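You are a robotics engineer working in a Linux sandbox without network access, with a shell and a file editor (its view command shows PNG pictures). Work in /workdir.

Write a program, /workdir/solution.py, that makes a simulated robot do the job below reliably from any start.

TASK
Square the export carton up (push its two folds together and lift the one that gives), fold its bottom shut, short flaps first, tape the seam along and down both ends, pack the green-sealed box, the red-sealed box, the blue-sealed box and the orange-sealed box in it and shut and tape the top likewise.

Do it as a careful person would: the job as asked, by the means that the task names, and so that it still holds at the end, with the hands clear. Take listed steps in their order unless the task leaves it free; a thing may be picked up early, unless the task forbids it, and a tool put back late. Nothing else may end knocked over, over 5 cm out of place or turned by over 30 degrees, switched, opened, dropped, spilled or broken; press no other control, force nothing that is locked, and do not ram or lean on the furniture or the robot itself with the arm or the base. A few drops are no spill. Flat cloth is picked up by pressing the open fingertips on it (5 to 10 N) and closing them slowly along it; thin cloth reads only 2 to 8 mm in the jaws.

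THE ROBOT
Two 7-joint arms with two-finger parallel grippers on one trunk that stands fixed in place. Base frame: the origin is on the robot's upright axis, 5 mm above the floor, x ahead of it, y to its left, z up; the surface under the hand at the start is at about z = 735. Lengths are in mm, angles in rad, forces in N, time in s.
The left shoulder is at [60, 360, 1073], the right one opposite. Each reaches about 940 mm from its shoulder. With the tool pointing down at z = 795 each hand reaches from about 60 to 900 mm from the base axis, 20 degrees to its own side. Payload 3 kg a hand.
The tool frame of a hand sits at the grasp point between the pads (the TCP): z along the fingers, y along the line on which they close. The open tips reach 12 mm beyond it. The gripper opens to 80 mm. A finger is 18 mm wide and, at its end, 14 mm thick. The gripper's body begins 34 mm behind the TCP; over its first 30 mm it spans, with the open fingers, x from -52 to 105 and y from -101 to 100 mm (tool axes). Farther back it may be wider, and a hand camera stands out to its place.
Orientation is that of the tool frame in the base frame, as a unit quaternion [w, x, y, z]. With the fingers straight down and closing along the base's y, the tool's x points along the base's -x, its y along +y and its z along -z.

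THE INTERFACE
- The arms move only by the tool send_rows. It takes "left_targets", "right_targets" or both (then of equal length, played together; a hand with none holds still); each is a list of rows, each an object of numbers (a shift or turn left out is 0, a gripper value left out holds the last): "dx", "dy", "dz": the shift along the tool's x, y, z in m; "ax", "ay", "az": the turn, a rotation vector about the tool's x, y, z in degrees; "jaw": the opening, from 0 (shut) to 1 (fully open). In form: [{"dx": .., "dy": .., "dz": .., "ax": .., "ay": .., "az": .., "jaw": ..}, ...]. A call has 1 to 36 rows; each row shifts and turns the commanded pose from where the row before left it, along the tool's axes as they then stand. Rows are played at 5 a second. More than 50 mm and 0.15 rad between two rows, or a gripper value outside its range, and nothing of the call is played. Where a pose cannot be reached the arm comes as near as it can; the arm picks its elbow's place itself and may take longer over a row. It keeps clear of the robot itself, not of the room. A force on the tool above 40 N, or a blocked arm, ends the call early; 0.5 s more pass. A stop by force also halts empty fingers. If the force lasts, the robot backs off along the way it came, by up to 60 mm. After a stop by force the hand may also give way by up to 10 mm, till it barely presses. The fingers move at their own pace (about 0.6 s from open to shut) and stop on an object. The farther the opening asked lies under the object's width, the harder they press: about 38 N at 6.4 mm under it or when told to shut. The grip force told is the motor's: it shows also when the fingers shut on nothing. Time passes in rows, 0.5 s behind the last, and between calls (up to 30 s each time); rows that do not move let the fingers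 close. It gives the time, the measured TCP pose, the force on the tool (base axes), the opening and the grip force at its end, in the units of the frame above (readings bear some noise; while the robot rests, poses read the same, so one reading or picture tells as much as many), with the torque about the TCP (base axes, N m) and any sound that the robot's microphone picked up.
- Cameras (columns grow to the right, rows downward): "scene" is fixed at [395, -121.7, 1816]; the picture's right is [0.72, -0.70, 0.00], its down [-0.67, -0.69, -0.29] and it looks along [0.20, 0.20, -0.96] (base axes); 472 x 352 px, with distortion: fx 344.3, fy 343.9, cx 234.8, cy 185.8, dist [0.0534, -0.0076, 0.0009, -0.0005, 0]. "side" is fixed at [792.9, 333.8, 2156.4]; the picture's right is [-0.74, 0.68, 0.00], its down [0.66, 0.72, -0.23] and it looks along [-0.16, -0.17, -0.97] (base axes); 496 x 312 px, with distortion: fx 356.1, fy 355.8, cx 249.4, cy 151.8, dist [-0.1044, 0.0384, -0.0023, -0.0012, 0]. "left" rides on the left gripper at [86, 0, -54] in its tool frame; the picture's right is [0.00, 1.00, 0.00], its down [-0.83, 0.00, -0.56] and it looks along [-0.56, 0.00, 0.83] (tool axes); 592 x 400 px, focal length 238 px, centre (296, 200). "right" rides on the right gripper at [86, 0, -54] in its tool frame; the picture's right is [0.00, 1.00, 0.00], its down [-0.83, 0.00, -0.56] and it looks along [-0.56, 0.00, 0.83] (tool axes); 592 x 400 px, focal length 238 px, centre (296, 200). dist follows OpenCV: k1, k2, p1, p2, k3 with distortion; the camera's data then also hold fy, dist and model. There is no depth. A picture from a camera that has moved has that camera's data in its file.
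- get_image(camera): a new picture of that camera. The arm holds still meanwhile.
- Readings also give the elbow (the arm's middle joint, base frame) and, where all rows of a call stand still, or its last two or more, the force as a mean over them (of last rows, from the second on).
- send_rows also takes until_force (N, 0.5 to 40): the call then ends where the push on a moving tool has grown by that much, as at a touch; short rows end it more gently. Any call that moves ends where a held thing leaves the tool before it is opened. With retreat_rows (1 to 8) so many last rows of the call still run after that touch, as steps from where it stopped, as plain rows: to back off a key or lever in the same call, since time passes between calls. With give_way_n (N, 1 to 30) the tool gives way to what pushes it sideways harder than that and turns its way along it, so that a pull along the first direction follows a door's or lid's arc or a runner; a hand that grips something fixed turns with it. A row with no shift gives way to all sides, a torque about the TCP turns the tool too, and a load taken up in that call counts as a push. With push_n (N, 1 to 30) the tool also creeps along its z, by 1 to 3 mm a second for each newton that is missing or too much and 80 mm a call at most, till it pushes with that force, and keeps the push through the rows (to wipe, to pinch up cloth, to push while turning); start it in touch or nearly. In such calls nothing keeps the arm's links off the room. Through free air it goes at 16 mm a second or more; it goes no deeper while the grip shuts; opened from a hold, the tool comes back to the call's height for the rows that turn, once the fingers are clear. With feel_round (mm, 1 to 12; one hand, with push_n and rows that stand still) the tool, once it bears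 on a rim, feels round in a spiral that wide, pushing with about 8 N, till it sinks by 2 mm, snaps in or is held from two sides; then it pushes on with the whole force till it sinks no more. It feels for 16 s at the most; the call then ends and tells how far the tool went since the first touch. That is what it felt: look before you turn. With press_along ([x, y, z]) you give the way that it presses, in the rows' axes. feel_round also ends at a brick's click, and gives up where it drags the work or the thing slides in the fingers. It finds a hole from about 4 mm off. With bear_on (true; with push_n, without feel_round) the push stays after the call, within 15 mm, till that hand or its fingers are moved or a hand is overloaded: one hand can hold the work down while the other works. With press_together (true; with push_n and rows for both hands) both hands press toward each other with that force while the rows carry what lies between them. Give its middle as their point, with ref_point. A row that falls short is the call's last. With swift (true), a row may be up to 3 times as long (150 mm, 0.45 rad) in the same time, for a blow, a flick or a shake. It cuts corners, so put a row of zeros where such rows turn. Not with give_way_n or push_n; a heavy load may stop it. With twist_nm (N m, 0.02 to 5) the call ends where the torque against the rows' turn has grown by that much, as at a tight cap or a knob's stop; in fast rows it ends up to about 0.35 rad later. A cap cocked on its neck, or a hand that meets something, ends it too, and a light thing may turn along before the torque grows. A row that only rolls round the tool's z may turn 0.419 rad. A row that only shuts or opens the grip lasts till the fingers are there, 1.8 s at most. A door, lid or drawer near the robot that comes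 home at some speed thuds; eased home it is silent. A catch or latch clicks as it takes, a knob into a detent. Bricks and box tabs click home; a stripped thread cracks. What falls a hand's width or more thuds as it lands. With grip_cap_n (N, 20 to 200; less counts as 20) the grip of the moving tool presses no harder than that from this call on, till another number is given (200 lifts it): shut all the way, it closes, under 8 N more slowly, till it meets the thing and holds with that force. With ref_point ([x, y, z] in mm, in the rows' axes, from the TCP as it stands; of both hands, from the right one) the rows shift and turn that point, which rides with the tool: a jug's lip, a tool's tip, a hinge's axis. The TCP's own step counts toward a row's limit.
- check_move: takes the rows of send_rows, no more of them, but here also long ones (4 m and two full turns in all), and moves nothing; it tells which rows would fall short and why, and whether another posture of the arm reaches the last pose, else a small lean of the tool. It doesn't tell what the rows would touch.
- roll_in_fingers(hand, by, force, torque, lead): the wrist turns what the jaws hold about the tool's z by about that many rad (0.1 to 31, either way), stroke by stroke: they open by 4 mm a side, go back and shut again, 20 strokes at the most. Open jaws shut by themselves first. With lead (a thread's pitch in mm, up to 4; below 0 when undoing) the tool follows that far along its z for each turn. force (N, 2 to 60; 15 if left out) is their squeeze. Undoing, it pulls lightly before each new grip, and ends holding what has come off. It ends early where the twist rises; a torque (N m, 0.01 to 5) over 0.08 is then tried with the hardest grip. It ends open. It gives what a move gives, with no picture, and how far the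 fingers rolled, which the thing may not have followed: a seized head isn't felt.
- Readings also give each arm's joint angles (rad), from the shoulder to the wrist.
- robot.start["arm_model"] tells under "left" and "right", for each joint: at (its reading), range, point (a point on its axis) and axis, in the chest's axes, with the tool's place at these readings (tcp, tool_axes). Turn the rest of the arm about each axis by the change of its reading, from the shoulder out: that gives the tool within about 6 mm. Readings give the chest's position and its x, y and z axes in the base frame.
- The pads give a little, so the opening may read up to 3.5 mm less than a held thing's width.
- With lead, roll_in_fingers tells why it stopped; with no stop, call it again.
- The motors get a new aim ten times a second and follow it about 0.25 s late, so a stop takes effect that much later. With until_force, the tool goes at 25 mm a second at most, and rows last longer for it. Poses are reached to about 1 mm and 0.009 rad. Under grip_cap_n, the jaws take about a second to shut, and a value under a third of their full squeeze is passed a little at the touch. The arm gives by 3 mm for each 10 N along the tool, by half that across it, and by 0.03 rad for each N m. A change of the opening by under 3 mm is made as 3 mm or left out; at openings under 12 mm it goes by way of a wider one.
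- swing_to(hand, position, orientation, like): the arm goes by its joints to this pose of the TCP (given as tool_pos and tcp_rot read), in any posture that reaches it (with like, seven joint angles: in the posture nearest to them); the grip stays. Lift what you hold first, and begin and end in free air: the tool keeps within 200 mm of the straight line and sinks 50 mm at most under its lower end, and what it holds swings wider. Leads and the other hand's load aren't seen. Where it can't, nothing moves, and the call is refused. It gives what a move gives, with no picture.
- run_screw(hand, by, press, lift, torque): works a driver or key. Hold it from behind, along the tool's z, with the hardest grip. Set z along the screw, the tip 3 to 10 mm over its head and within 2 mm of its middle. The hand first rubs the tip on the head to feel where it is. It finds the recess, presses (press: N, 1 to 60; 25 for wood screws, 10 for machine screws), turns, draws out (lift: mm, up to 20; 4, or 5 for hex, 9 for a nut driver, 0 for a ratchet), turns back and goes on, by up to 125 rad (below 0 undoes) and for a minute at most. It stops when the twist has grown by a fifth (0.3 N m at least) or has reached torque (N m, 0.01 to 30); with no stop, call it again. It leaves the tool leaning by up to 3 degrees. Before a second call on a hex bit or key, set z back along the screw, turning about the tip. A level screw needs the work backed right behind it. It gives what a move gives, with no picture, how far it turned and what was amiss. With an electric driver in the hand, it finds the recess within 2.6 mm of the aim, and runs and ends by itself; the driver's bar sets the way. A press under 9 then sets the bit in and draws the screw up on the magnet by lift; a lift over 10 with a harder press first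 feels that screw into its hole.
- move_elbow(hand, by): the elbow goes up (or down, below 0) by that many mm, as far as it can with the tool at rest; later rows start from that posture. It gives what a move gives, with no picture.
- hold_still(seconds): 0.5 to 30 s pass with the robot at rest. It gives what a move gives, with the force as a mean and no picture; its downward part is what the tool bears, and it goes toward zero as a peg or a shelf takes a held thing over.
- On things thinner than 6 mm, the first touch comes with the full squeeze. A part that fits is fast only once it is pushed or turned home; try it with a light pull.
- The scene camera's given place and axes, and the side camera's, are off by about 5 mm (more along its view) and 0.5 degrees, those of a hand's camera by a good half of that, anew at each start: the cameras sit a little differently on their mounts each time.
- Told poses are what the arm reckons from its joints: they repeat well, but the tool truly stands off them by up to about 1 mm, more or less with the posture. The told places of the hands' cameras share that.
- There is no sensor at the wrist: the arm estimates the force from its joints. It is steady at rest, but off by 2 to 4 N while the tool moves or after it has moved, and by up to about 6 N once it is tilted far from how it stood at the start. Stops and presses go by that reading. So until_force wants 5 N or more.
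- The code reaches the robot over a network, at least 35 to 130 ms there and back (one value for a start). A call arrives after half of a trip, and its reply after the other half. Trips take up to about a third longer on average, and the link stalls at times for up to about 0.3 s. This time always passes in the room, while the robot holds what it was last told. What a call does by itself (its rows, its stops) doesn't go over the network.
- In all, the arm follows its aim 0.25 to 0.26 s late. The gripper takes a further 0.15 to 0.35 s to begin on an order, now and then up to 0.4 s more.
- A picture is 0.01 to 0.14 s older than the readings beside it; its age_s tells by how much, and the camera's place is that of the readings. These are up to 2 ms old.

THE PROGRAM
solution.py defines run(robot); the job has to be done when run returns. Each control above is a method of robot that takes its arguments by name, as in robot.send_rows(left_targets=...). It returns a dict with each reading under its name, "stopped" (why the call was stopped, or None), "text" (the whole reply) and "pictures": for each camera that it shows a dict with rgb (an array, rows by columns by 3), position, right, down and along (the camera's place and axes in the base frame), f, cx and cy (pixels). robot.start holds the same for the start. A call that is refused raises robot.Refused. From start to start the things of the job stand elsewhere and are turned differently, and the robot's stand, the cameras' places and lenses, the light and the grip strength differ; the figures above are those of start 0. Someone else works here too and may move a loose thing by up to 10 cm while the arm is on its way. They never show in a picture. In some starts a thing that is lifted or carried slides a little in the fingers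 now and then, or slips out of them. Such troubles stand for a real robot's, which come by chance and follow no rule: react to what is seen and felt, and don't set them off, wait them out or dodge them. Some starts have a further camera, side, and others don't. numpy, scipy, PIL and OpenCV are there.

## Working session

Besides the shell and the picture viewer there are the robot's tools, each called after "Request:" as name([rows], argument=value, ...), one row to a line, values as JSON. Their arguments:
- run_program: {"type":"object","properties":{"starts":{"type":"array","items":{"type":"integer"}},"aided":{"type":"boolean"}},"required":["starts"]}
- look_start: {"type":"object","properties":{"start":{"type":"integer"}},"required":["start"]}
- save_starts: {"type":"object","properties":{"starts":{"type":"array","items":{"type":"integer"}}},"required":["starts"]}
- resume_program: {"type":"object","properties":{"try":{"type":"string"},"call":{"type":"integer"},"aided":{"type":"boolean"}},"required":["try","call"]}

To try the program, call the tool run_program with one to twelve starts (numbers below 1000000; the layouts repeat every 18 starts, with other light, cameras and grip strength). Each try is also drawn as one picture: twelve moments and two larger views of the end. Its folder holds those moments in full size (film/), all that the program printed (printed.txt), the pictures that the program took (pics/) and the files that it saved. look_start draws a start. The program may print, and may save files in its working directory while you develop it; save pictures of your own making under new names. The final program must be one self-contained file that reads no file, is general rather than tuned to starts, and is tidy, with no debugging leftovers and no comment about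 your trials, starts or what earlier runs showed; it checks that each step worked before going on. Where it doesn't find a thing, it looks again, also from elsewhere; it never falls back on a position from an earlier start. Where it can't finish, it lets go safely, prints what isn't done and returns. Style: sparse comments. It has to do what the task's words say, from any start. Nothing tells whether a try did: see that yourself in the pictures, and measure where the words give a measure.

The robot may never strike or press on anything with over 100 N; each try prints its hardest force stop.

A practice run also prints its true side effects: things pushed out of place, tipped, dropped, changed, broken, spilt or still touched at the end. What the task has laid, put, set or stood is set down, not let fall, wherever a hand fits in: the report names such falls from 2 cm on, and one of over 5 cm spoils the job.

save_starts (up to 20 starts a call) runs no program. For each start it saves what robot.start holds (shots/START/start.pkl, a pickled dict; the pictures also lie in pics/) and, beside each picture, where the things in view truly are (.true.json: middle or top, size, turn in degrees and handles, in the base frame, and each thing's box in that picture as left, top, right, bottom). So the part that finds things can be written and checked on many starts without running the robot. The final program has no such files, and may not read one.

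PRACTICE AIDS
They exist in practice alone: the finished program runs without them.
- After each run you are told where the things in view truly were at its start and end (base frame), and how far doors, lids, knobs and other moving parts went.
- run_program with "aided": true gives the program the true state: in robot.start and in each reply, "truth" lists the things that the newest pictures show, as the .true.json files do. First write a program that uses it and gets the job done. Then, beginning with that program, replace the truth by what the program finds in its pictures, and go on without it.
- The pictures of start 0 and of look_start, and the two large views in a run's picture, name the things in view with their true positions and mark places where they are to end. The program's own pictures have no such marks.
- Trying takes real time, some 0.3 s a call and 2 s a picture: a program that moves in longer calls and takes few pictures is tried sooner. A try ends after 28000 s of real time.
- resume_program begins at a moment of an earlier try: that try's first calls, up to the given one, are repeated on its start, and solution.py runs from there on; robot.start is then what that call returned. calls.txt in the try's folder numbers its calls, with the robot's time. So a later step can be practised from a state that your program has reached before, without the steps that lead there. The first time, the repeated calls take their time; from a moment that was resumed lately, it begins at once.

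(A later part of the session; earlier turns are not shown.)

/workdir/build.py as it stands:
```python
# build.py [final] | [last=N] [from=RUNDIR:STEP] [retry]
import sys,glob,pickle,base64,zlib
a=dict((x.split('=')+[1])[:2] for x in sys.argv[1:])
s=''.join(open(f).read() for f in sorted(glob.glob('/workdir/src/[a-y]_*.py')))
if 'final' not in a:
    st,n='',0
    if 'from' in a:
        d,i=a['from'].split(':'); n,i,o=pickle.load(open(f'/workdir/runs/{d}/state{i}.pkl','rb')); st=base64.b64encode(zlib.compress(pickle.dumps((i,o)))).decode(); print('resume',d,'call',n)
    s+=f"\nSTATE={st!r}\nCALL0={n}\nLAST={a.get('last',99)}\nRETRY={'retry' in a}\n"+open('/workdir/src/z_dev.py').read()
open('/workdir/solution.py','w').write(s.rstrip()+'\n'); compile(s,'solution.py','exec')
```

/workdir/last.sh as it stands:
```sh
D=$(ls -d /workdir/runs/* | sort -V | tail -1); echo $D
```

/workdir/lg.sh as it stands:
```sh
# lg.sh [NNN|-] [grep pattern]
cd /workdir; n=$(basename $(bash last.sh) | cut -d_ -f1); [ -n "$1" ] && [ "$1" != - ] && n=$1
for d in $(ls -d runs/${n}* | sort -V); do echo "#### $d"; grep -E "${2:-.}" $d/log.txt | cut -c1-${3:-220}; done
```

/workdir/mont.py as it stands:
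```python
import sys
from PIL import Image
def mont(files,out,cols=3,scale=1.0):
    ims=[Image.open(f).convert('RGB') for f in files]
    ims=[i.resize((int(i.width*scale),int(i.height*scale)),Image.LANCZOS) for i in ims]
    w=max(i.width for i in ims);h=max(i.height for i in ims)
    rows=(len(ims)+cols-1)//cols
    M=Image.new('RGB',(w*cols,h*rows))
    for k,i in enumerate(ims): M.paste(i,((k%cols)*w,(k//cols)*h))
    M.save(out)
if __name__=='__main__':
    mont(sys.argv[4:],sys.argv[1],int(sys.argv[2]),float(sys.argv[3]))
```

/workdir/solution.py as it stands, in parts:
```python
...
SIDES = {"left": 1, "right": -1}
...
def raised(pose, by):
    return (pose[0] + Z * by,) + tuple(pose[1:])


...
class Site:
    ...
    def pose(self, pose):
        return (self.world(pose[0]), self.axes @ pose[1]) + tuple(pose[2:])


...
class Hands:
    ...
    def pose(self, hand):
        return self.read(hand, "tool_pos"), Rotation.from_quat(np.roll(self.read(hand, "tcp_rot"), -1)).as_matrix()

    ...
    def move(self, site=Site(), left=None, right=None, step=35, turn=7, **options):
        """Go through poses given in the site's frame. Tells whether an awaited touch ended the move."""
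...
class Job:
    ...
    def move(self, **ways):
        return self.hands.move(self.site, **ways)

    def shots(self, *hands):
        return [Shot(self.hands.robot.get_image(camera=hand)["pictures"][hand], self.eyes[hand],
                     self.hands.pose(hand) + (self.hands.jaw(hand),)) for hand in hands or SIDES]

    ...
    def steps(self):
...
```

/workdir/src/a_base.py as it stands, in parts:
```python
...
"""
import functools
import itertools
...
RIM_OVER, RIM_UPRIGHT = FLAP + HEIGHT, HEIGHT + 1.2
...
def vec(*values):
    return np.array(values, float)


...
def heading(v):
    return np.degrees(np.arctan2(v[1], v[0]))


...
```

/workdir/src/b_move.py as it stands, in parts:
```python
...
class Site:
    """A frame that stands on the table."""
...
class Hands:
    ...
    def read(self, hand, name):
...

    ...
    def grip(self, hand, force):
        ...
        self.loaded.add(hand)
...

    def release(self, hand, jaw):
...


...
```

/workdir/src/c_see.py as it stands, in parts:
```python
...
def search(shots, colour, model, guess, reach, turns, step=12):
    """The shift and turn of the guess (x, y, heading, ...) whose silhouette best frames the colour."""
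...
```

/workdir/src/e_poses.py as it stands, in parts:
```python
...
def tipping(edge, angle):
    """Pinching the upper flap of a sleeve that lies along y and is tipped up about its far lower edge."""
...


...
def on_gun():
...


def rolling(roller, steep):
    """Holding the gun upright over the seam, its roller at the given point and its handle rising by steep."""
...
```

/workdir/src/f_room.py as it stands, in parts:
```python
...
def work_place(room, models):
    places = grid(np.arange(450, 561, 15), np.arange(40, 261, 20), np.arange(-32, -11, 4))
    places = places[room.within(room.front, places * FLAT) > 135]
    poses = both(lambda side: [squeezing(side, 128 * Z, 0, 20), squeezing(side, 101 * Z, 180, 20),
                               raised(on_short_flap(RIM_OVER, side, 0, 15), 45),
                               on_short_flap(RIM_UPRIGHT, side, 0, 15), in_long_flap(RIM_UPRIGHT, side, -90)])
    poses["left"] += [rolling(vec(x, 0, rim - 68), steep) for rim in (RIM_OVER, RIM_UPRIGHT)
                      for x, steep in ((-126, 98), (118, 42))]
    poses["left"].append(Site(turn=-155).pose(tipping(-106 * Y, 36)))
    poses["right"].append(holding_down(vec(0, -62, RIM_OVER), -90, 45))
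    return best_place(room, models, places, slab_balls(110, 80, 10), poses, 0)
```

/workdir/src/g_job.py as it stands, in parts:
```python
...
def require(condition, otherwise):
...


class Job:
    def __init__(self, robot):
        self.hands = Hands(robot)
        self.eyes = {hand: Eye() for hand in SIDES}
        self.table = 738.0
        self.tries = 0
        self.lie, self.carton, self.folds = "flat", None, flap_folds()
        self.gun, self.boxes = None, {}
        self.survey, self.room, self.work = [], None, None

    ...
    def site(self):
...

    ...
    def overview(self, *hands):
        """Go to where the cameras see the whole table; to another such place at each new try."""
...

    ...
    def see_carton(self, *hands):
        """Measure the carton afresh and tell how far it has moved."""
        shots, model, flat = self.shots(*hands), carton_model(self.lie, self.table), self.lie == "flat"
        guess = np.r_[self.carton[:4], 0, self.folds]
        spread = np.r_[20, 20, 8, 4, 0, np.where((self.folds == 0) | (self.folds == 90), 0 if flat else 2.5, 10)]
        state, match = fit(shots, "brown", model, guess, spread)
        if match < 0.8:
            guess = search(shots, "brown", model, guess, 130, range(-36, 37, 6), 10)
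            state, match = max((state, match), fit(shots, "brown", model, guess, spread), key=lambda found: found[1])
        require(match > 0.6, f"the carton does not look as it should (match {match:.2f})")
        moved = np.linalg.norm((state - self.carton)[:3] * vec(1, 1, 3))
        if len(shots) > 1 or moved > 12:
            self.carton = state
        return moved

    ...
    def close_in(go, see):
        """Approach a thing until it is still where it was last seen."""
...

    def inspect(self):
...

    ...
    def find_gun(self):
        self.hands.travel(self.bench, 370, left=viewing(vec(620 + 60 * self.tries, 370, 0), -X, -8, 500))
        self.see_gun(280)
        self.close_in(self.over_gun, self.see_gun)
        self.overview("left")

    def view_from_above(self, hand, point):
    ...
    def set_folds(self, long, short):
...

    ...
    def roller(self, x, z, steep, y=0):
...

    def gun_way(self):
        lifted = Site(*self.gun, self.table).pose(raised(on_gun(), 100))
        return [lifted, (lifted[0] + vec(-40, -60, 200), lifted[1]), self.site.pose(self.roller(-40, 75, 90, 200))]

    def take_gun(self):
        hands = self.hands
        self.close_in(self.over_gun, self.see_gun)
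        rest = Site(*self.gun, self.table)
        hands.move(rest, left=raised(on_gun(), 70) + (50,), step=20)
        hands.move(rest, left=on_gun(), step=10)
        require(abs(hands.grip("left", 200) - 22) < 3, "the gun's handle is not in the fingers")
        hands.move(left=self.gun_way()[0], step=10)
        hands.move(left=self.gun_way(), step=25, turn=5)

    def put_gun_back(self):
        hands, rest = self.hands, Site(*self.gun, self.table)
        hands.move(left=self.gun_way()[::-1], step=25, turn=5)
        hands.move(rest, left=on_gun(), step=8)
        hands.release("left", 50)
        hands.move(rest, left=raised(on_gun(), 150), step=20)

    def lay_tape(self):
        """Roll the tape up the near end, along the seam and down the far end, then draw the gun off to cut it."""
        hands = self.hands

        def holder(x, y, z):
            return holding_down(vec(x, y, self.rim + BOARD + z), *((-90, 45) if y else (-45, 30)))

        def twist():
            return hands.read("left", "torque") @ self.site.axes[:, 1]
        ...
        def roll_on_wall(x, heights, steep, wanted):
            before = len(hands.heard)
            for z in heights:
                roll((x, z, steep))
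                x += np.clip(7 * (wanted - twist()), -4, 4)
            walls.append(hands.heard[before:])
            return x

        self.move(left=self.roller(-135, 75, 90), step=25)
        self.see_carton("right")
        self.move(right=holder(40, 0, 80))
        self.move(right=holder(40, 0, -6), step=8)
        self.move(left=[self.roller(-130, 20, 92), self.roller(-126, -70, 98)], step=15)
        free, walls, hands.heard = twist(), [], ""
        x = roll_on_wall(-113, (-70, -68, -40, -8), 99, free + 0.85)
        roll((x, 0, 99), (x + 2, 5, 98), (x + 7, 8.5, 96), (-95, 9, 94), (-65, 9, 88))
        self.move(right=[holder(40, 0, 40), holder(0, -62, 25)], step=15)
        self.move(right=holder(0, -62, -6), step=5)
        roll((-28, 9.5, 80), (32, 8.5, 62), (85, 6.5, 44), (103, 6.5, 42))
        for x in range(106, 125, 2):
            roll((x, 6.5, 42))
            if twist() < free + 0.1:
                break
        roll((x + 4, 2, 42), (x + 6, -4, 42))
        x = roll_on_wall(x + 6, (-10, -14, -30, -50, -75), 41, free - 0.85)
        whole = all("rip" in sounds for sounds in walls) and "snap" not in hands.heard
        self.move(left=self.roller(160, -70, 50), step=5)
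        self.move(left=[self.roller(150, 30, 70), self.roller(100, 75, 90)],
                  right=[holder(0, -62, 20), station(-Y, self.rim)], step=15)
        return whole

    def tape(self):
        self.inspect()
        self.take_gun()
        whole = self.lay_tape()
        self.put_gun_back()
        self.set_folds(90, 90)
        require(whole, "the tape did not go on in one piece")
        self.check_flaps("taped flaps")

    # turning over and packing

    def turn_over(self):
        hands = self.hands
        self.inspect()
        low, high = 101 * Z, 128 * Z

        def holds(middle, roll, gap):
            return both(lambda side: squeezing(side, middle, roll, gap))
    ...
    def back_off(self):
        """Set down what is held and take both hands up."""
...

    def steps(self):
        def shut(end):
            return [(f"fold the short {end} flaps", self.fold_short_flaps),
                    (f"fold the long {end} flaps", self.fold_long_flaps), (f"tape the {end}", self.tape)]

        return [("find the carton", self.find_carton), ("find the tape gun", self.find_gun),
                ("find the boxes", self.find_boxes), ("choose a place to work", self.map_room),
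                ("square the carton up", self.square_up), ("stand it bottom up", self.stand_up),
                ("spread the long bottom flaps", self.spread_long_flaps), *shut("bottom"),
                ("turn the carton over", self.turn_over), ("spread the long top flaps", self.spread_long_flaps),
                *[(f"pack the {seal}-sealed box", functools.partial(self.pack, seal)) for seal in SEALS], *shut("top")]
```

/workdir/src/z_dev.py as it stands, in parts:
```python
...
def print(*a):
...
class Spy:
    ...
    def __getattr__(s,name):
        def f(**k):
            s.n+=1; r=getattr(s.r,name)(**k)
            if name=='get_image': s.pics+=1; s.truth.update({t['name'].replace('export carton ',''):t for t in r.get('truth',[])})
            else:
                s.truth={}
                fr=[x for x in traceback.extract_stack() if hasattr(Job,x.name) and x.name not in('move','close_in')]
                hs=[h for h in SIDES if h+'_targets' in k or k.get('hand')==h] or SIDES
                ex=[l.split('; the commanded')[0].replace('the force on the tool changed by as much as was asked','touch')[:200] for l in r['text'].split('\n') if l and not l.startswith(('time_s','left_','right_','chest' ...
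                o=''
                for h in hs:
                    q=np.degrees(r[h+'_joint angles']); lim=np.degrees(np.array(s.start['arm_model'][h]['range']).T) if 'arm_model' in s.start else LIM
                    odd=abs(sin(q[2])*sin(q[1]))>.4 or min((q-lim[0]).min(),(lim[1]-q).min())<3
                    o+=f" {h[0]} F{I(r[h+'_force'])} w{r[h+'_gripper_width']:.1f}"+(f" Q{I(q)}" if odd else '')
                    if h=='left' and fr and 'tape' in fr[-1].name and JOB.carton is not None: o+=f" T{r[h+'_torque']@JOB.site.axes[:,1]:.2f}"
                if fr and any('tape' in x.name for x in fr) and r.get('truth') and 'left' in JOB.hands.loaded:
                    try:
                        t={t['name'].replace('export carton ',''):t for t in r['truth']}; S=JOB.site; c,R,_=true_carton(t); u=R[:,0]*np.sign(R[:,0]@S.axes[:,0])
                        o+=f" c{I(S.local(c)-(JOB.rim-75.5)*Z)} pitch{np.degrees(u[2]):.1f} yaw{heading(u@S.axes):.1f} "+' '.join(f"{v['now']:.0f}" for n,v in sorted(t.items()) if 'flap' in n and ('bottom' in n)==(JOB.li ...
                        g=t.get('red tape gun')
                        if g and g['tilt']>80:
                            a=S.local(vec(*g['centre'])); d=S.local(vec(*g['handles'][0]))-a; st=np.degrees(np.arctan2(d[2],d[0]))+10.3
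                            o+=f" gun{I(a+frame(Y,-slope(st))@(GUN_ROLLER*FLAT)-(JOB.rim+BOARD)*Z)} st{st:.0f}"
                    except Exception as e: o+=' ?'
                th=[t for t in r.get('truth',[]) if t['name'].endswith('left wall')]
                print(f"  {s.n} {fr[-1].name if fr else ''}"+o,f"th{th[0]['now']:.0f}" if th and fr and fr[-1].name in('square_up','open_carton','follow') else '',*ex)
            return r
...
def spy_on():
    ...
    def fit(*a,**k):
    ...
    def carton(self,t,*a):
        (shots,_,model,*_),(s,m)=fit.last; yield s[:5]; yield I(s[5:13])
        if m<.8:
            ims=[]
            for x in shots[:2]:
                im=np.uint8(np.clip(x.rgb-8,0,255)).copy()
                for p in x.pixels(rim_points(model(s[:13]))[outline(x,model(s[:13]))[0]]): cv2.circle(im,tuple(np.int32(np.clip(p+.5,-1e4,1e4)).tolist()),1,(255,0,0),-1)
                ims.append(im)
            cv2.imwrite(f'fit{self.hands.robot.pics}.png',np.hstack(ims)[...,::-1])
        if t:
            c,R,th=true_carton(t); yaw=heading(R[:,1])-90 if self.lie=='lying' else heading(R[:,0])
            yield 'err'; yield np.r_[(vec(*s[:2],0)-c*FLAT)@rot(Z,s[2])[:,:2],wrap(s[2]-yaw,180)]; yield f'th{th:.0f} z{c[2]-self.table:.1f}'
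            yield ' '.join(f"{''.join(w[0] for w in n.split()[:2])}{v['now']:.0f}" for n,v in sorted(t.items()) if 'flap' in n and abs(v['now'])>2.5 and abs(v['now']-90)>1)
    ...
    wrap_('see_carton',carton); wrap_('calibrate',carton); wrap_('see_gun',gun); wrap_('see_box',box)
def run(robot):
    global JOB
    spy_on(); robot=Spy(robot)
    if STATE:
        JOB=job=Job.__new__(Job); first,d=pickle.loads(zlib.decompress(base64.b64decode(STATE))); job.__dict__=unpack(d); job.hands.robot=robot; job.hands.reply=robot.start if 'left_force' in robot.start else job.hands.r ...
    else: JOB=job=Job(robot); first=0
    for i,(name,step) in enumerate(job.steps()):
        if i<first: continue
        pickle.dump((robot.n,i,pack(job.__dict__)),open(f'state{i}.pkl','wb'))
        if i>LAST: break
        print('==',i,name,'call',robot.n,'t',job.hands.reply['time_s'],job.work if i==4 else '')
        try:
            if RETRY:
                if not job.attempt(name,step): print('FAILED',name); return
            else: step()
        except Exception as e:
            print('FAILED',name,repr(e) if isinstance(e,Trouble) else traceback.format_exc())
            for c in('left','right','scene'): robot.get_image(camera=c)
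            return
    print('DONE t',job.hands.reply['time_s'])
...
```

```bash
cd /workdir && bash lg.sh | tail -2; python3 - <<'E'
p='src/g_job.py'; s=open(p).read()
s=s.replace("""        if match < 0.8:
            guess = search(shots, "brown", model, guess, 130, range(-36, 37, 6), 10)
            state, match = max((state, match), fit(shots, "brown", model, guess, spread), key=lambda found: found[1])
        require(match > 0.6,""","""        if match < 0.7:
            anew = fit(shots, "brown", model, search(shots, "brown", model, guess, 130, range(-36, 37, 6), 10), spread)
            state, match = anew if anew[1] > match + 0.08 else (state, match)
        require(match > 0.45,""")
open(p,'w').write(s)
E
sed -i 's/if m<.8:/if m<.66:/' src/z_dev.py; python3 build.py from=059_start0:9
```

```text
* see_carton p2 m0.60 [480.9  72.8 -16.4  89.3   0. ] [49 80 49 80 4 3 3 4] err [0.2 0.2 0.1] th89 z151.3 bb51 fb50 lb88 rb88
FAILED tape the bottom Trouble('the carton does not look as it should (match 0.60)')
resume 059_start0 call 113
```

Request:
resume_program(try="059_start0", call=113, aided=true)

```text
start 0: the program ran to its end; ended at 422 s after 43 calls; force stops 0; side effects: none; picture: runs/061_start0/film.png
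truly, at the start (base frame, mm): green-sealed box middle [736.0, -183.0, 802.0], turned 87.0 degrees; export carton inside top [621.0, 240.0, 813.0], turned -119.0 degrees; red-sealed box middle [678.0, -178.0, 802.0], turned 87.0 degrees; blue-sealed box middle [620.0, -177.0, 802.0], turned 87.0 degrees; orange-sealed box middle [562.0, -172.0, 802.0], turned 87.0 degrees; export carton left bottom flap middle [600.0, 286.0, 743.0], turned to 0.0 degrees (shut 90.0, open 0.0); export carton front bottom flap middle [582.0, 262.0, 737.0], turned to 0.0 degrees (shut 90.0, open 0.0); export carton left wall middle [696.0, 233.0, 743.0], turned to 2.0 degrees (shut 90.0, open 0.0); ribbed foam stand middle [649.0, -178.0, 752.0], turned 87.0 degrees; export carton back bottom flap middle [510.0, 131.0, 746.0], turned to 0.0 degrees (shut 90.0, open 0.0); export carton back wall middle [609.0, 76.0, 746.0], turned to 178.0 degrees (shut 90.0, open 0.0); export carton left top flap middle [793.0, 180.0, 743.0], turned to 0.0 degrees (shut 90.0, open 0.0); export carton front top flap middle [781.0, 152.0, 737.0], turned to 0.0 degrees (shut 90.0, open 0.0); export carton right bottom flap middle [499.0, 102.0, 739.0], turned to -0.0 degrees (shut 90.0, open 0.0); export carton right wall middle [595.0, 49.0, 739.0], turned to 2.0 degrees (shut 90.0, open 0.0); red tape gun middle [667.0, 492.0, 764.0], turned 3.0 degrees
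truly, at the end (base frame, mm): export carton middle [458.0, -2.0, 886.0], turned -16.0 degrees; green-sealed box middle [736.0, -183.0, 802.0], turned 87.0 degrees; export carton inside top [479.0, 71.0, 956.0], turned -16.0 degrees; red-sealed box middle [678.0, -178.0, 802.0], turned 87.0 degrees; blue-sealed box middle [620.0, -177.0, 802.0], turned 87.0 degrees; orange-sealed box middle [562.0, -172.0, 802.0], turned 87.0 degrees; red tape gun middle [657.0, 477.0, 764.0], turned 20.0 degrees; export carton front bottom flap middle [469.0, 34.0, 962.0], turned to 90.3 degrees (shut 90.0, open 0.0); export carton left bottom flap middle [414.0, 90.0, 958.0], turned to 90.0 degrees (shut 90.0, open 0.0); export carton right bottom flap middle [547.0, 53.0, 958.0], turned to 90.0 degrees (shut 90.0, open 0.0); export carton back bottom flap middle [492.0, 108.0, 962.0], turned to 90.3 degrees (shut 90.0, open 0.0); export carton right wall middle [583.0, 42.0, 886.0], turned to 89.0 degrees (shut 90.0, open 0.0); export carton left wall middle [378.0, 101.0, 886.0], turned to 89.0 degrees (shut 90.0, open 0.0); export carton back wall middle [503.0, 145.0, 886.0], turned to 91.0 degrees (shut 90.0, open 0.0); export carton back top flap middle [503.0, 144.0, 773.0], turned to 1.4 degrees (shut 90.0, open 0.0); export carton front top flap middle [459.0, -1.0, 773.0], turned to 2.3 degrees (shut 90.0, open 0.0)
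truly, parts that move: export carton left bottom flap turns from 90 (shut) to 0 (open) degrees: 0 at the start, 0 to 90 on the way, 90 at the end; export carton front bottom flap turns from 90 (shut) to 0 (open) degrees: 0 at the start, 0 to 90.3 on the way, 90.3 at the end; export carton left wall turns from 90 (shut) to 0 (open) degrees: 2 at the start, 2 to 89.2 on the way, 89 at the end; export carton back bottom flap turns from 90 (shut) to 0 (open) degrees: 0 at the start, 0 to 90.3 on the way, 90.3 at the end; export carton back wall turns from 90 (shut) to 0 (open) degrees: 178 at the start, 90.8 to 178 on the way, 91 at the end; export carton left top flap turns from 90 (shut) to 0 (open) degrees: 0 at the start, 0 to 0 on the way, 0 at the end; export carton front top flap turns from 90 (shut) to 0 (open) degrees: 0 at the start, 0 to 3.2 on the way, 2.3 at the end; export carton right bottom flap turns from 90 (shut) to 0 (open) degrees: -0 at the start, -0 to 90 on the way, 90 at the end
```

```bash
cd /workdir && bash lg.sh | sed -n '/put_gun\|FAIL/,$p'
```

```text
  151 put_gun_back l F[0 0 -4] w22.0 c[0 -2 1] pitch-0.0 yaw0.1 90 90 90 90 
  152 put_gun_back l F[1 0 -2] w22.0 c[0 -2 1] pitch-0.0 yaw0.1 90 90 90 90 
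  153 put_gun_back l F[-1 -2 3] w0.0 c[0 -2 1] pitch-0.0 yaw0.1 90 90 90 90  stopped in row 11 (left hand): the held thing left the tool
FAILED tape the bottom Slipped('stopped in row 11 (left hand): the held thing left the tool; the commanded pose is now the measured one')
```

```bash
cd /workdir && bash lg.sh | sed -n '/take_gun/,/put_gun/p' | sed 's/pitch.*90 90 90 90//; s/Q\[[^]]*\]//'; grep -h "tape gun" -A0 runs/061_start0/printed.txt | head -3; ls runs/061_start0/pics | wc -l; ls runs/061_start0/pics | tail -14;  python3 mont.py v/a.png 3 0.7 $(ls runs/061_start0/pics/*left.png | tail -6)
```

```text
  119 take_gun l F[0 0 1] w51.5 
  120 take_gun l F[-1 0 1] w51.5 
  121 take_gun l F[-2 1 1] w22.0 
  122 take_gun l F[-1 -1 -3] w22.0 c[0 0 1] pitch0.0 yaw-0.2 51 50 88 88 
  123 take_gun l F[0 -4 -4] w22.0 c[0 0 1] pitch0.0 yaw-0.2 51 50 88 88 gun[-39 201 76] st90 
  124 lay_tape l F[1 -2 -4] w22.0 T-0.04 c[0 0 1] pitch0.0 yaw-0.2 51 50 88 88 gun[-135 0 75] st90 
* see_carton p4 m0.89 [481.4  76.6 -16.2  89.6   0. ] [46 80 53 80 1 1 0 2] err [-0.5  4.1  0.3] th89 z151.3 bb51 fb50 lb88 rb88
  126 lay_tape r F[2 0 -2] w80.0 c[0 0 1] pitch0.1 yaw-0.3 51 50 88 88 gun[-136 1 76] st90 
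  127 lay_tape r F[0 2 13] w79.4 c[0 -2 1]  gun[-136 1 76] st90 
  128 lay_tape l F[2 -3 -4] w22.0 T0.14 c[0 -2 1]  gun[-129 0 -71] st97 
  129 lay_tape l F[-3 -3 -4] w22.0 T0.73 c[0 -2 1]  gun[-121 0 -72] st97  heard: rip
  130 lay_tape l F[-4 -3 -4] w22.0 T0.87 c[0 -2 1]  gun[-121 1 -70] st96 
  131 lay_tape l F[-5 -1 -4] w22.1 T0.82 c[0 -3 1]  gun[-120 1 -42] st96 
  132 lay_tape l F[-3 -1 -4] w22.1 T1.07 c[0 -3 1]  gun[-120 1 -12] st96  heard: rip, rip
  133 lay_tape l F[-1 -3 4] w22.0 T-0.11 c[0 -3 1]  gun[-65 1 10] st88  heard: rip, rip, rip
  134 lay_tape r F[1 0 0] w80.0 c[0 -3 1]  gun[-66 1 10] st88 
  135 lay_tape r F[-2 -1 14] w80.0 c[0 -2 1]  gun[-65 1 10] st88 
  136 lay_tape l F[0 -3 13] w22.0 T0.58 c[0 -2 1]  gun[-11 1 11] st72  heard: rip, rip, rip
  137 lay_tape l F[1 -2 7] w21.9 T0.99 c[0 -2 1]  gun[40 1 11] st55  heard: rip, rip, rip
  138 lay_tape l F[0 -3 3] w21.9  T0.68 c[0 -2 1]  gun[97 2 12] st40  heard: rip, rip, rip
  139 lay_tape l F[0 -2 4] w21.9  T0.81 c[0 -2 1]  gun[101 2 10] st41 
  140 lay_tape l F[0 -2 4] w21.9  T0.79 c[0 -2 1]  gun[103 2 10] st41 
  141 lay_tape l F[1 -3 5] w21.9  T0.74 c[0 -2 1]  gun[105 2 10] st41 
  142 lay_tape l F[5 -4 0] w21.9  T-0.52 c[0 -2 1]  gun[113 3 6] st42 
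  143 lay_tape l F[5 -4 -2] w21.9  T-0.61 c[0 -2 1]  gun[120 2 -7] st43  heard: rip
  144 lay_tape l F[5 -3 -4] w21.9  T-0.72 c[0 -2 1]  gun[121 3 -13] st42 
  145 lay_tape l F[5 -3 -4] w21.9  T-0.62 c[0 -2 1]  gun[121 2 -17] st42 
  146 lay_tape l F[6 -5 -3] w21.9  T-0.78 c[0 -2 1]  gun[120 3 -33] st42  heard: rip
  147 lay_tape l F[5 -5 -4] w21.9  T-0.88 c[0 -2 1]  gun[120 4 -54] st42  heard: rip
  148 lay_tape l F[4 -4 -4] w21.9  T-0.64 c[0 -2 1]  gun[121 3 -79] st42 
  149 lay_tape l F[0 -2 -3] w22.0  T-0.21 c[0 -2 1]  gun[157 2 -70] st50 
  150 lay_tape l F[1 -4 -4] w22.0 T0.04 r F[1 -2 -1] w80.0 c[0 -2 1]  gun[99 2 74] st90  heard: snap
  151 put_gun_back l F[0 0 -4] w22.0 c[0 -2 1]  
16
147_left.json
147_left.png
148_right.json
148_right.png
150_left.json
150_left.png
158_right.json
158_right.png
190_left.json
190_left.png
191_right.json
191_right.png
192_scene.json
192_scene.png
```

View /workdir/v/a.png

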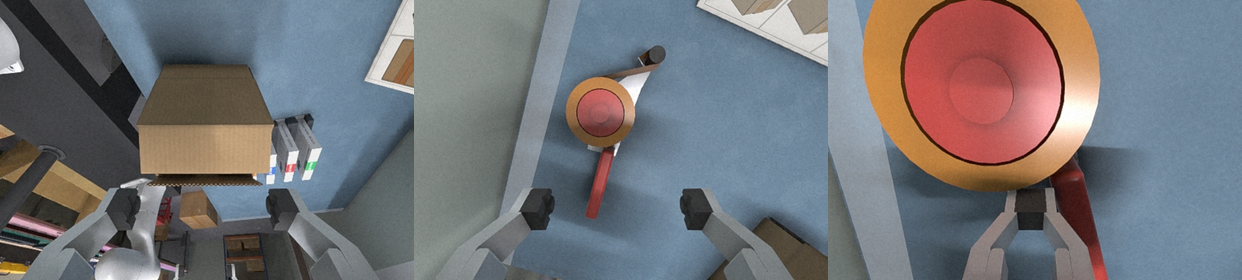

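```bash
cd /workdir && python3 - <<'E'
p='build.py'; s=open(p).read()
s=s.replace("open('/workdir/solution.py','w')","if 'custom' in a: s+='\\n'+open(a['custom']).read()\nopen('/workdir/solution.py','w')")
open(p,'w').write(s)
p='src/z_dev.py'; s=open(p).read()
s=s.replace("""    for i,(name,step) in enumerate(job.steps()):""","""    if 'custom' in globals():
        job.hands.aim={h:job.hands.pose(h) for h in SIDES}
        try: return custom(job)
        except Exception: print(traceback.format_exc()); return
    for i,(name,step) in enumerate(job.steps()):""")
open(p,'w').write(s)
E
cat > dev/c1.py <<'E'
def custom(job):
    h=job.hands; h.loaded={'left'}
    job.shots('left')
    for i in range(13):
        g=[t for t in h.reply['truth'] if 'gun' in t['name']]
        print(h.pose('left')[0],[(t['centre'],t['yaw'],t['tilt'],t['foot_top_z']) for t in g])
        h.move(left=raised(h.aim['left'],-7.7))
        if i in(6,10): job.shots('left')
E
python3 build.py from=061_start0:9 custom=dev/c1.py
```

```text
resume 061_start0 call 113
```

Request:
resume_program(try="061_start0", call=152, aided=true)

```text
start 0: the program ran to its end; ended at 429 s after 16 calls; force stops 0; side effects: ship gun is still touched; picture: runs/062_start0/film.png
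truly, at the start (base frame, mm): green-sealed box middle [736.0, -183.0, 802.0], turned 87.0 degrees; export carton inside top [621.0, 240.0, 813.0], turned -119.0 degrees; red-sealed box middle [678.0, -178.0, 802.0], turned 87.0 degrees; blue-sealed box middle [620.0, -177.0, 802.0], turned 87.0 degrees; orange-sealed box middle [562.0, -172.0, 802.0], turned 87.0 degrees; export carton left bottom flap middle [600.0, 286.0, 743.0], turned to 0.0 degrees (shut 90.0, open 0.0); export carton front bottom flap middle [582.0, 262.0, 737.0], turned to 0.0 degrees (shut 90.0, open 0.0); export carton left wall middle [696.0, 233.0, 743.0], turned to 2.0 degrees (shut 90.0, open 0.0); ribbed foam stand middle [649.0, -178.0, 752.0], turned 87.0 degrees; export carton back bottom flap middle [510.0, 131.0, 746.0], turned to 0.0 degrees (shut 90.0, open 0.0); export carton back wall middle [609.0, 76.0, 746.0], turned to 178.0 degrees (shut 90.0, open 0.0); export carton left top flap middle [793.0, 180.0, 743.0], turned to 0.0 degrees (shut 90.0, open 0.0); export carton front top flap middle [781.0, 152.0, 737.0], turned to 0.0 degrees (shut 90.0, open 0.0); export carton right bottom flap middle [499.0, 102.0, 739.0], turned to -0.0 degrees (shut 90.0, open 0.0); export carton right wall middle [595.0, 49.0, 739.0], turned to 2.0 degrees (shut 90.0, open 0.0); red tape gun middle [667.0, 492.0, 764.0], turned 3.0 degrees
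truly, at the end (base frame, mm): export carton middle [458.0, -2.0, 886.0], turned -16.0 degrees; green-sealed box middle [736.0, -183.0, 802.0], turned 87.0 degrees; export carton inside top [479.0, 71.0, 956.0], turned -16.0 degrees; red-sealed box middle [678.0, -178.0, 802.0], turned 87.0 degrees; blue-sealed box middle [620.0, -177.0, 802.0], turned 87.0 degrees; orange-sealed box middle [562.0, -172.0, 802.0], turned 87.0 degrees; red tape gun middle [663.0, 494.0, 764.0], turned 3.0 degrees; export carton front bottom flap middle [469.0, 34.0, 962.0], turned to 90.3 degrees (shut 90.0, open 0.0); export carton left bottom flap middle [414.0, 90.0, 958.0], turned to 90.0 degrees (shut 90.0, open 0.0); export carton right bottom flap middle [547.0, 53.0, 958.0], turned to 90.0 degrees (shut 90.0, open 0.0); export carton back bottom flap middle [492.0, 108.0, 962.0], turned to 90.3 degrees (shut 90.0, open 0.0); export carton right wall middle [583.0, 42.0, 886.0], turned to 89.0 degrees (shut 90.0, open 0.0); export carton left wall middle [378.0, 101.0, 886.0], turned to 89.0 degrees (shut 90.0, open 0.0); export carton back wall middle [503.0, 145.0, 886.0], turned to 91.0 degrees (shut 90.0, open 0.0); export carton back top flap middle [503.0, 144.0, 773.0], turned to 1.4 degrees (shut 90.0, open 0.0); export carton front top flap middle [459.0, -1.0, 773.0], turned to 2.3 degrees (shut 90.0, open 0.0)
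truly, parts that move: export carton left bottom flap turns from 90 (shut) to 0 (open) degrees: 0 at the start, 0 to 90 on the way, 90 at the end; export carton front bottom flap turns from 90 (shut) to 0 (open) degrees: 0 at the start, 0 to 90.3 on the way, 90.3 at the end; export carton left wall turns from 90 (shut) to 0 (open) degrees: 2 at the start, 2 to 89.2 on the way, 89 at the end; export carton back bottom flap turns from 90 (shut) to 0 (open) degrees: 0 at the start, 0 to 90.3 on the way, 90.3 at the end; export carton back wall turns from 90 (shut) to 0 (open) degrees: 178 at the start, 90.8 to 178 on the way, 91 at the end; export carton left top flap turns from 90 (shut) to 0 (open) degrees: 0 at the start, 0 to 0 on the way, 0 at the end; export carton front top flap turns from 90 (shut) to 0 (open) degrees: 0 at the start, 0 to 3.2 on the way, 2.3 at the end; export carton right bottom flap turns from 90 (shut) to 0 (open) degrees: -0 at the start, -0 to 90 on the way, 90 at the end
```

```bash
cd /workdir && bash lg.sh; python3 mont.py v/a.png 3 0.7 $(ls $(bash last.sh)/pics/*left.png)
```

```text
#### runs/062_start0
[624.  473.4 862.8] [([663.0, 493.0, 863.0], 3.0, 0, [833.0, 893.0])]
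  115  l F[0 0 -2] w22.0 
[624.2 474.1 855.3] [([664.0, 493.0, 856.0], 3.0, 0, [826.0, 886.0])]
  116  l F[1 0 -3] w22.0 
[624.3 473.5 847.7] [([664.0, 493.0, 848.0], 3.0, 0, [818.0, 878.0])]
  117  l F[1 -2 -4] w22.0 
[624.2 474.1 840.5] [([664.0, 493.0, 841.0], 3.0, 0, [811.0, 871.0])]
  118  l F[0 -2 -3] w22.0 
[624.3 473.8 832.1] [([664.0, 493.0, 832.0], 3.0, 0, [802.0, 862.0])]
  119  l F[1 -1 -3] w22.0 
[624.6 473.8 824.8] [([664.0, 493.0, 825.0], 3.0, 0, [795.0, 855.0])]
  120  l F[1 0 -2] w22.0 
[624.5 473.5 817.1] [([664.0, 493.0, 817.0], 3.0, 0, [787.0, 847.0])]
  121  l F[-1 0 -2] w22.0 
[624.  473.5 809. ] [([664.0, 493.0, 809.0], 3.0, 0, [779.0, 839.0])]
  123  l F[0 -1 -2] w22.0 
[624.3 473.4 801.5] [([664.0, 493.0, 802.0], 3.0, 0, [772.0, 832.0])]
  124  l F[0 -1 -4] w22.0 
[623.9 473.2 793.7] [([663.0, 492.0, 794.0], 3.0, 0, [764.0, 824.0])]
  125  l F[0 1 -3] w22.0 
[624.1 473.6 786.3] [([664.0, 493.0, 787.0], 3.0, 0, [757.0, 817.0])]
  126  l F[0 0 -1] w22.0 
[624.5 473.4 778.8] [([664.0, 493.0, 779.0], 3.0, 0, [749.0, 809.0])]
  128  l F[-1 0 -2] w22.0 
[624.1 473.9 770.9] [([664.0, 493.0, 771.0], 3.0, 0, [741.0, 801.0])]
  129  l F[-1 -1 -1] w22.0 
```

View /workdir/v/a.png

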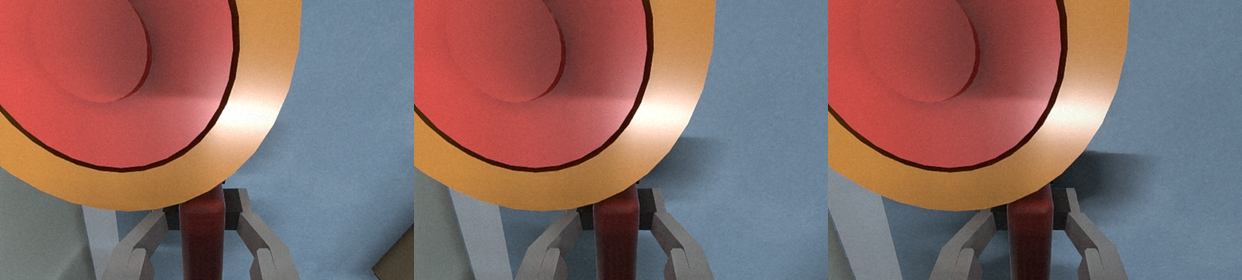

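```bash
cd /workdir && python3 - <<'E'
p='src/g_job.py'; s=open(p).read()
a=s.index("    def gun_way(self):"); b=s.index("    def lay_tape(self):")
s=s[:a]+'''    def gun_way(self):
        lifted = Site(*self.gun, self.table).pose(raised(on_gun(), 100))
        return [lifted, (lifted[0] + vec(-40, -60, 200), lifted[1]), self.site.pose(self.roller(-40, 75, 90, 200))]

    def take_gun(self):
        hands = self.hands
        self.close_in(self.over_gun, self.see_gun)
        rest = Site(*self.gun, self.table)
        hands.move(rest, left=raised(on_gun(), 70) + (50,), step=20)
        hands.move(rest, left=on_gun(), step=10)
        require(abs(hands.grip("left", 200) - 22) < 3, "the gun's handle is not in the fingers")
        hands.move(left=self.gun_way()[0], step=10)

    def put_gun_back(self):
        hands, home = self.hands, Site(*self.gun_home, self.table)
        if "left" not in hands.loaded:
            self.close_in(self.over_gun, self.see_gun)
            if np.linalg.norm((self.gun - self.gun_home) * vec(1, 1, 2)) < 30:
                return
            self.take_gun()
        self.gun = self.gun_home
        hands.move(home, left=[raised(on_gun(), 100), on_gun()], step=8)
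        hands.release("left", 50)
        hands.move(home, left=raised(on_gun(), 150), step=20)

'''+s[b:]
a=s.index("    def tape(self):"); b=s.index("    # turning over and packing")
s=s[:a]+'''    def tape(self):
        self.inspect()
        self.take_gun()
        self.hands.move(left=self.gun_way(), step=25, turn=5)
        whole = self.lay_tape()
        self.set_folds(90, 90)
        whole = whole or self.lay_tape()
        self.hands.move(left=self.gun_way()[:0:-1], step=25, turn=5)
        require(whole, "the tape did not go on in one piece")

'''+s[b:]
s=s.replace("""        self.close_in(self.over_gun, self.see_gun)
        self.overview("left")""","""        self.close_in(self.over_gun, self.see_gun)
        self.gun_home = self.gun
        self.overview("left")""")
s=s.replace("self.gun, self.boxes = None, {}","self.gun, self.gun_home, self.boxes = None, None, {}")
s=s.replace("""(f"tape the {end}", self.tape)]""","""(f"tape the {end}", self.tape),
                    ("put the tape gun back", self.put_gun_back)]""")
s=s.replace("hands.move(home, left=[raised(on_gun(), 100), on_gun()], step=8)","hands.move(home, left=raised(on_gun(), 100), step=20)\n        hands.move(home, left=on_gun(), step=8)")
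s=s.replace("""    def steps(self):""","""    def attempt(self, name, step):
        failures = Trouble, self.hands.robot.Refused
        for self.tries in range(4):
            try:
                step()
                return True
            except failures as trouble:
                print(f"Trying to {name}: {trouble}")
            for _ in range(3):
                with contextlib.suppress(*failures):
                    self.back_off()
                    break
        return False

    def steps(self):""")
open(p,'w').write(s)
p='src/a_base.py'; s=open(p).read(); s=s.replace("import functools","import contextlib\nimport functools"); open(p,'w').write(s)
open('src/h_run.py','w').write('''
def run(robot):
    job = Job(robot)
    steps = job.steps()
    for done, (name, step) in enumerate(steps):
        if not job.attempt(name, step):
            print("Not done:", "; ".join(name for name, _ in steps[done:]))
            return
    print("The carton is packed and taped.")
''')
p='src/z_dev.py'; s=open(p).read()
s=s.replace("    else: JOB=job=Job(robot); first=0\n","    else: JOB=job=Job(robot); first=0\n    job.__dict__.setdefault('gun_home',job.gun)\n")
s=s.replace("""pitch{np.degrees(u[2]):.1f} yaw{heading(u@S.axes):.1f} "+' '.join(f"{v['now']:.0f}" for n,v in sorted(t.items()) if 'flap' in n and""","""yaw{heading(u@S.axes):.0f} "+' '.join(f"{v['now']:.0f}" for n,v in sorted(t.items()) if 'flap' in n and abs(v['now']-90)>1 and""")
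open(p,'w').write(s)
E
python3 build.py from=059_start0:9
```

```text
resume 059_start0 call 113
```

Request:
resume_program(try="059_start0", call=113, aided=true)

```text
start 0: the program ran to its end; ended at 339 s after 14 calls; force stops 0; side effects: ship gun on the floor; picture: runs/063_start0/film.png
truly, at the start (base frame, mm): green-sealed box middle [736.0, -183.0, 802.0], turned 87.0 degrees; export carton inside top [621.0, 240.0, 813.0], turned -119.0 degrees; red-sealed box middle [678.0, -178.0, 802.0], turned 87.0 degrees; blue-sealed box middle [620.0, -177.0, 802.0], turned 87.0 degrees; orange-sealed box middle [562.0, -172.0, 802.0], turned 87.0 degrees; export carton left bottom flap middle [600.0, 286.0, 743.0], turned to 0.0 degrees (shut 90.0, open 0.0); export carton front bottom flap middle [582.0, 262.0, 737.0], turned to 0.0 degrees (shut 90.0, open 0.0); export carton left wall middle [696.0, 233.0, 743.0], turned to 2.0 degrees (shut 90.0, open 0.0); ribbed foam stand middle [649.0, -178.0, 752.0], turned 87.0 degrees; export carton back bottom flap middle [510.0, 131.0, 746.0], turned to 0.0 degrees (shut 90.0, open 0.0); export carton back wall middle [609.0, 76.0, 746.0], turned to 178.0 degrees (shut 90.0, open 0.0); export carton left top flap middle [793.0, 180.0, 743.0], turned to 0.0 degrees (shut 90.0, open 0.0); export carton front top flap middle [781.0, 152.0, 737.0], turned to 0.0 degrees (shut 90.0, open 0.0); export carton right bottom flap middle [499.0, 102.0, 739.0], turned to -0.0 degrees (shut 90.0, open 0.0); export carton right wall middle [595.0, 49.0, 739.0], turned to 2.0 degrees (shut 90.0, open 0.0); red tape gun middle [667.0, 492.0, 764.0], turned 3.0 degrees
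truly, at the end (base frame, mm): export carton middle [457.0, -18.0, 886.0], turned -7.0 degrees; green-sealed box middle [736.0, -183.0, 802.0], turned 87.0 degrees; export carton inside top [466.0, 59.0, 956.0], turned -7.0 degrees; red-sealed box middle [678.0, -178.0, 802.0], turned 87.0 degrees; blue-sealed box middle [620.0, -177.0, 802.0], turned 87.0 degrees; orange-sealed box middle [562.0, -172.0, 802.0], turned 87.0 degrees; export carton front bottom flap middle [460.0, 11.0, 987.0], turned to 49.7 degrees (shut 90.0, open 0.0); export carton left bottom flap middle [399.0, 66.0, 960.0], turned to 87.6 degrees (shut 90.0, open 0.0); export carton right bottom flap middle [535.0, 51.0, 960.0], turned to 87.6 degrees (shut 90.0, open 0.0); export carton back bottom flap middle [474.0, 105.0, 986.0], turned to 50.5 degrees (shut 90.0, open 0.0); export carton left wall middle [361.0, 71.0, 886.0], turned to 89.1 degrees (shut 90.0, open 0.0); export carton right wall middle [573.0, 46.0, 886.0], turned to 89.1 degrees (shut 90.0, open 0.0); export carton back wall middle [477.0, 135.0, 886.0], turned to 90.9 degrees (shut 90.0, open 0.0); export carton front top flap middle [457.0, -17.0, 773.0], turned to 1.6 degrees (shut 90.0, open 0.0); export carton right top flap middle [573.0, 46.0, 777.0], turned to -0.0 degrees (shut 90.0, open 0.0); export carton back top flap middle [477.0, 134.0, 773.0], turned to 1.1 degrees (shut 90.0, open 0.0)
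truly, parts that move: export carton left bottom flap turns from 90 (shut) to 0 (open) degrees: 0 at the start, 0 to 87.6 on the way, 87.6 at the end; export carton front bottom flap turns from 90 (shut) to 0 (open) degrees: 0 at the start, 0 to 50 on the way, 49.7 at the end; export carton left wall turns from 90 (shut) to 0 (open) degrees: 2 at the start, 2 to 89.2 on the way, 89.1 at the end; export carton back bottom flap turns from 90 (shut) to 0 (open) degrees: 0 at the start, 0 to 50.8 on the way, 50.5 at the end; export carton back wall turns from 90 (shut) to 0 (open) degrees: 178 at the start, 90.8 to 178 on the way, 90.9 at the end; export carton left top flap turns from 90 (shut) to 0 (open) degrees: 0 at the start, 0 to 0 on the way, 0 at the end; export carton front top flap turns from 90 (shut) to 0 (open) degrees: 0 at the start, 0 to 1.8 on the way, 1.6 at the end; export carton right bottom flap turns from 90 (shut) to 0 (open) degrees: -0 at the start, -0 to 87.6 on the way, 87.6 at the end
```

```bash
cd /workdir && bash lg.sh | sed -n '/put_gun\|FAIL/,$p'
```

```text
FAILED tape the bottom Slipped('stopped in row 5 (left hand): the held thing left the tool; the commanded pose is now the measured one')
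```

```bash
cd /workdir && bash lg.sh | tail -9;  python3 mont.py v/a.png 3 0.75 $(ls $(bash last.sh)/film/*.png | tail -4) $(ls $(bash last.sh)/pics/*.png | tail -3 | head -2)
```

```text
  117 over_gun l F[-1 -1 1] w79.9 
* see_gun p3 m0.75 [666.7 491.9   2.8] err [-0.4 -0.1 -0.2] z29.0
  119 take_gun l F[0 0 1] w51.5 
  120 take_gun l F[-1 0 1] w51.5 
  121 take_gun l F[-1 0 2] w22.0 
  122 take_gun l F[0 0 -4] w22.0 c[0 0 1] yaw-0 51 50 88 88 
  123 tape l F[1 -3 -3] w22.0 T0.09 c[0 0 1] yaw-0 51 50 88 88 gun[-39 200 77] st90 
  124 lay_tape l F[1 -4 0] w0.0 T0.19 c[-9 -18 1] yaw10 50 50 88 88  heard: thud stopped in row 5 (left hand): the held thing left the tool
FAILED tape the bottom Slipped('stopped in row 5 (left hand): the held thing left the tool; the commanded pose is now the measured one')
```

View /workdir/v/a.png

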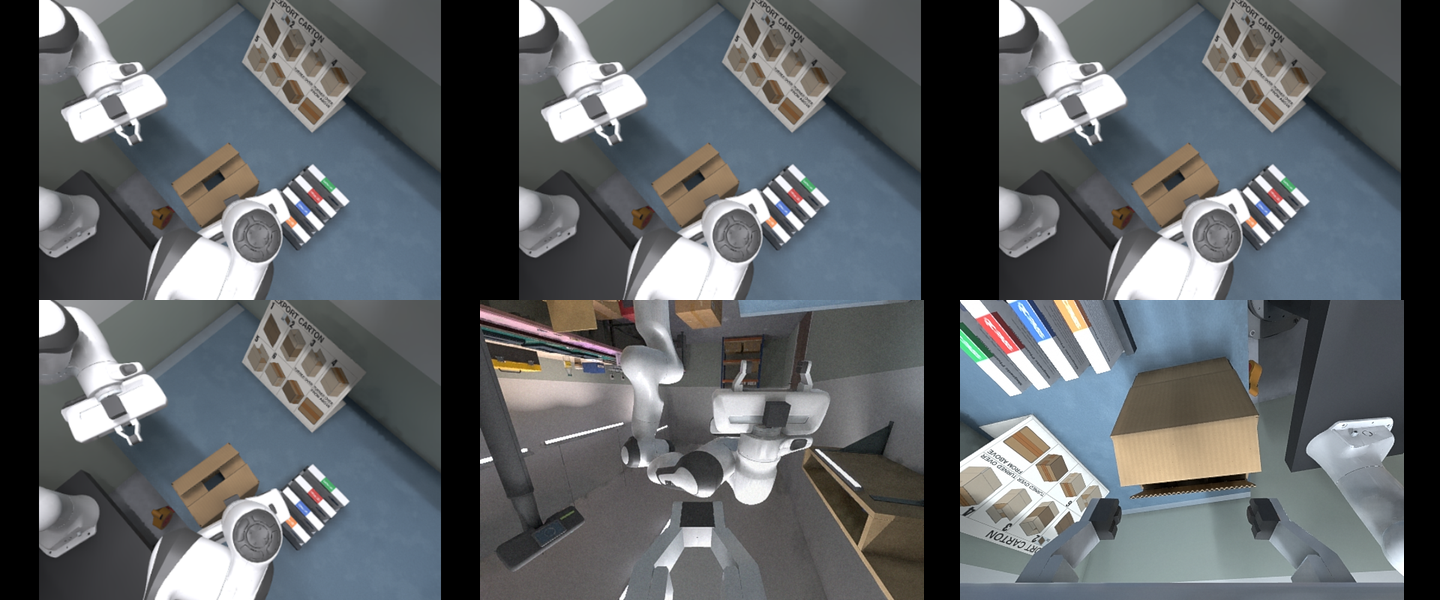

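```bash
cd /workdir && python3 - <<'E'
p='src/g_job.py'; s=open(p).read()
a=s.index("    def gun_way(self):"); b=s.index("    def take_gun(self):")
s=s[:a]+'''    def gun_aloft(self):
        place, turn = Site(*self.gun, self.table).pose(on_gun())
        return place + vec(-40, -60, 280), turn

'''+s[b:]
s=s.replace("hands.move(left=self.gun_way()[0], step=10)","hands.move(rest, left=raised(on_gun(), 100), step=10)")
s=s.replace("self.hands.move(left=self.gun_way(), step=25, turn=5)","self.hands.move(left=self.gun_aloft(), step=25)")
s=s.replace("self.hands.move(left=self.gun_way()[:0:-1], step=25, turn=5)","self.hands.move(left=self.gun_aloft(), step=25, turn=5)")
s=s.replace("self.move(left=self.roller(-135, 75, 90), step=25)","self.move(left=self.roller(-135, 20, 90, 125), step=25, turn=5)")
s=s.replace("self.move(left=[self.roller(-130, 20, 92), self.roller(-126, -70, 98)], step=15)","self.move(left=[self.roller(-132, -20, 92, 60), self.roller(-126, -70, 98)], step=15)")
s=s.replace("""        self.move(left=[self.roller(150, 30, 70), self.roller(100, 75, 90)],
""","""        self.move(left=[self.roller(160, -20, 58, 120), self.roller(0, 20, 90, 125)],
""")
open(p,'w').write(s)
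p='src/f_room.py'; s=open(p).read()
s=s.replace("""    poses["left"].append(Site(turn=-155).pose(tipping(-106 * Y, 36)))""","""    poses["left"] += [Site(turn=-155).pose(tipping(-106 * Y, 36)), rolling(vec(160, 120, RIM_UPRIGHT - 20), 58)]""")
open(p,'w').write(s)
E
python3 build.py from=059_start0:9
```

```text
resume 059_start0 call 113
```

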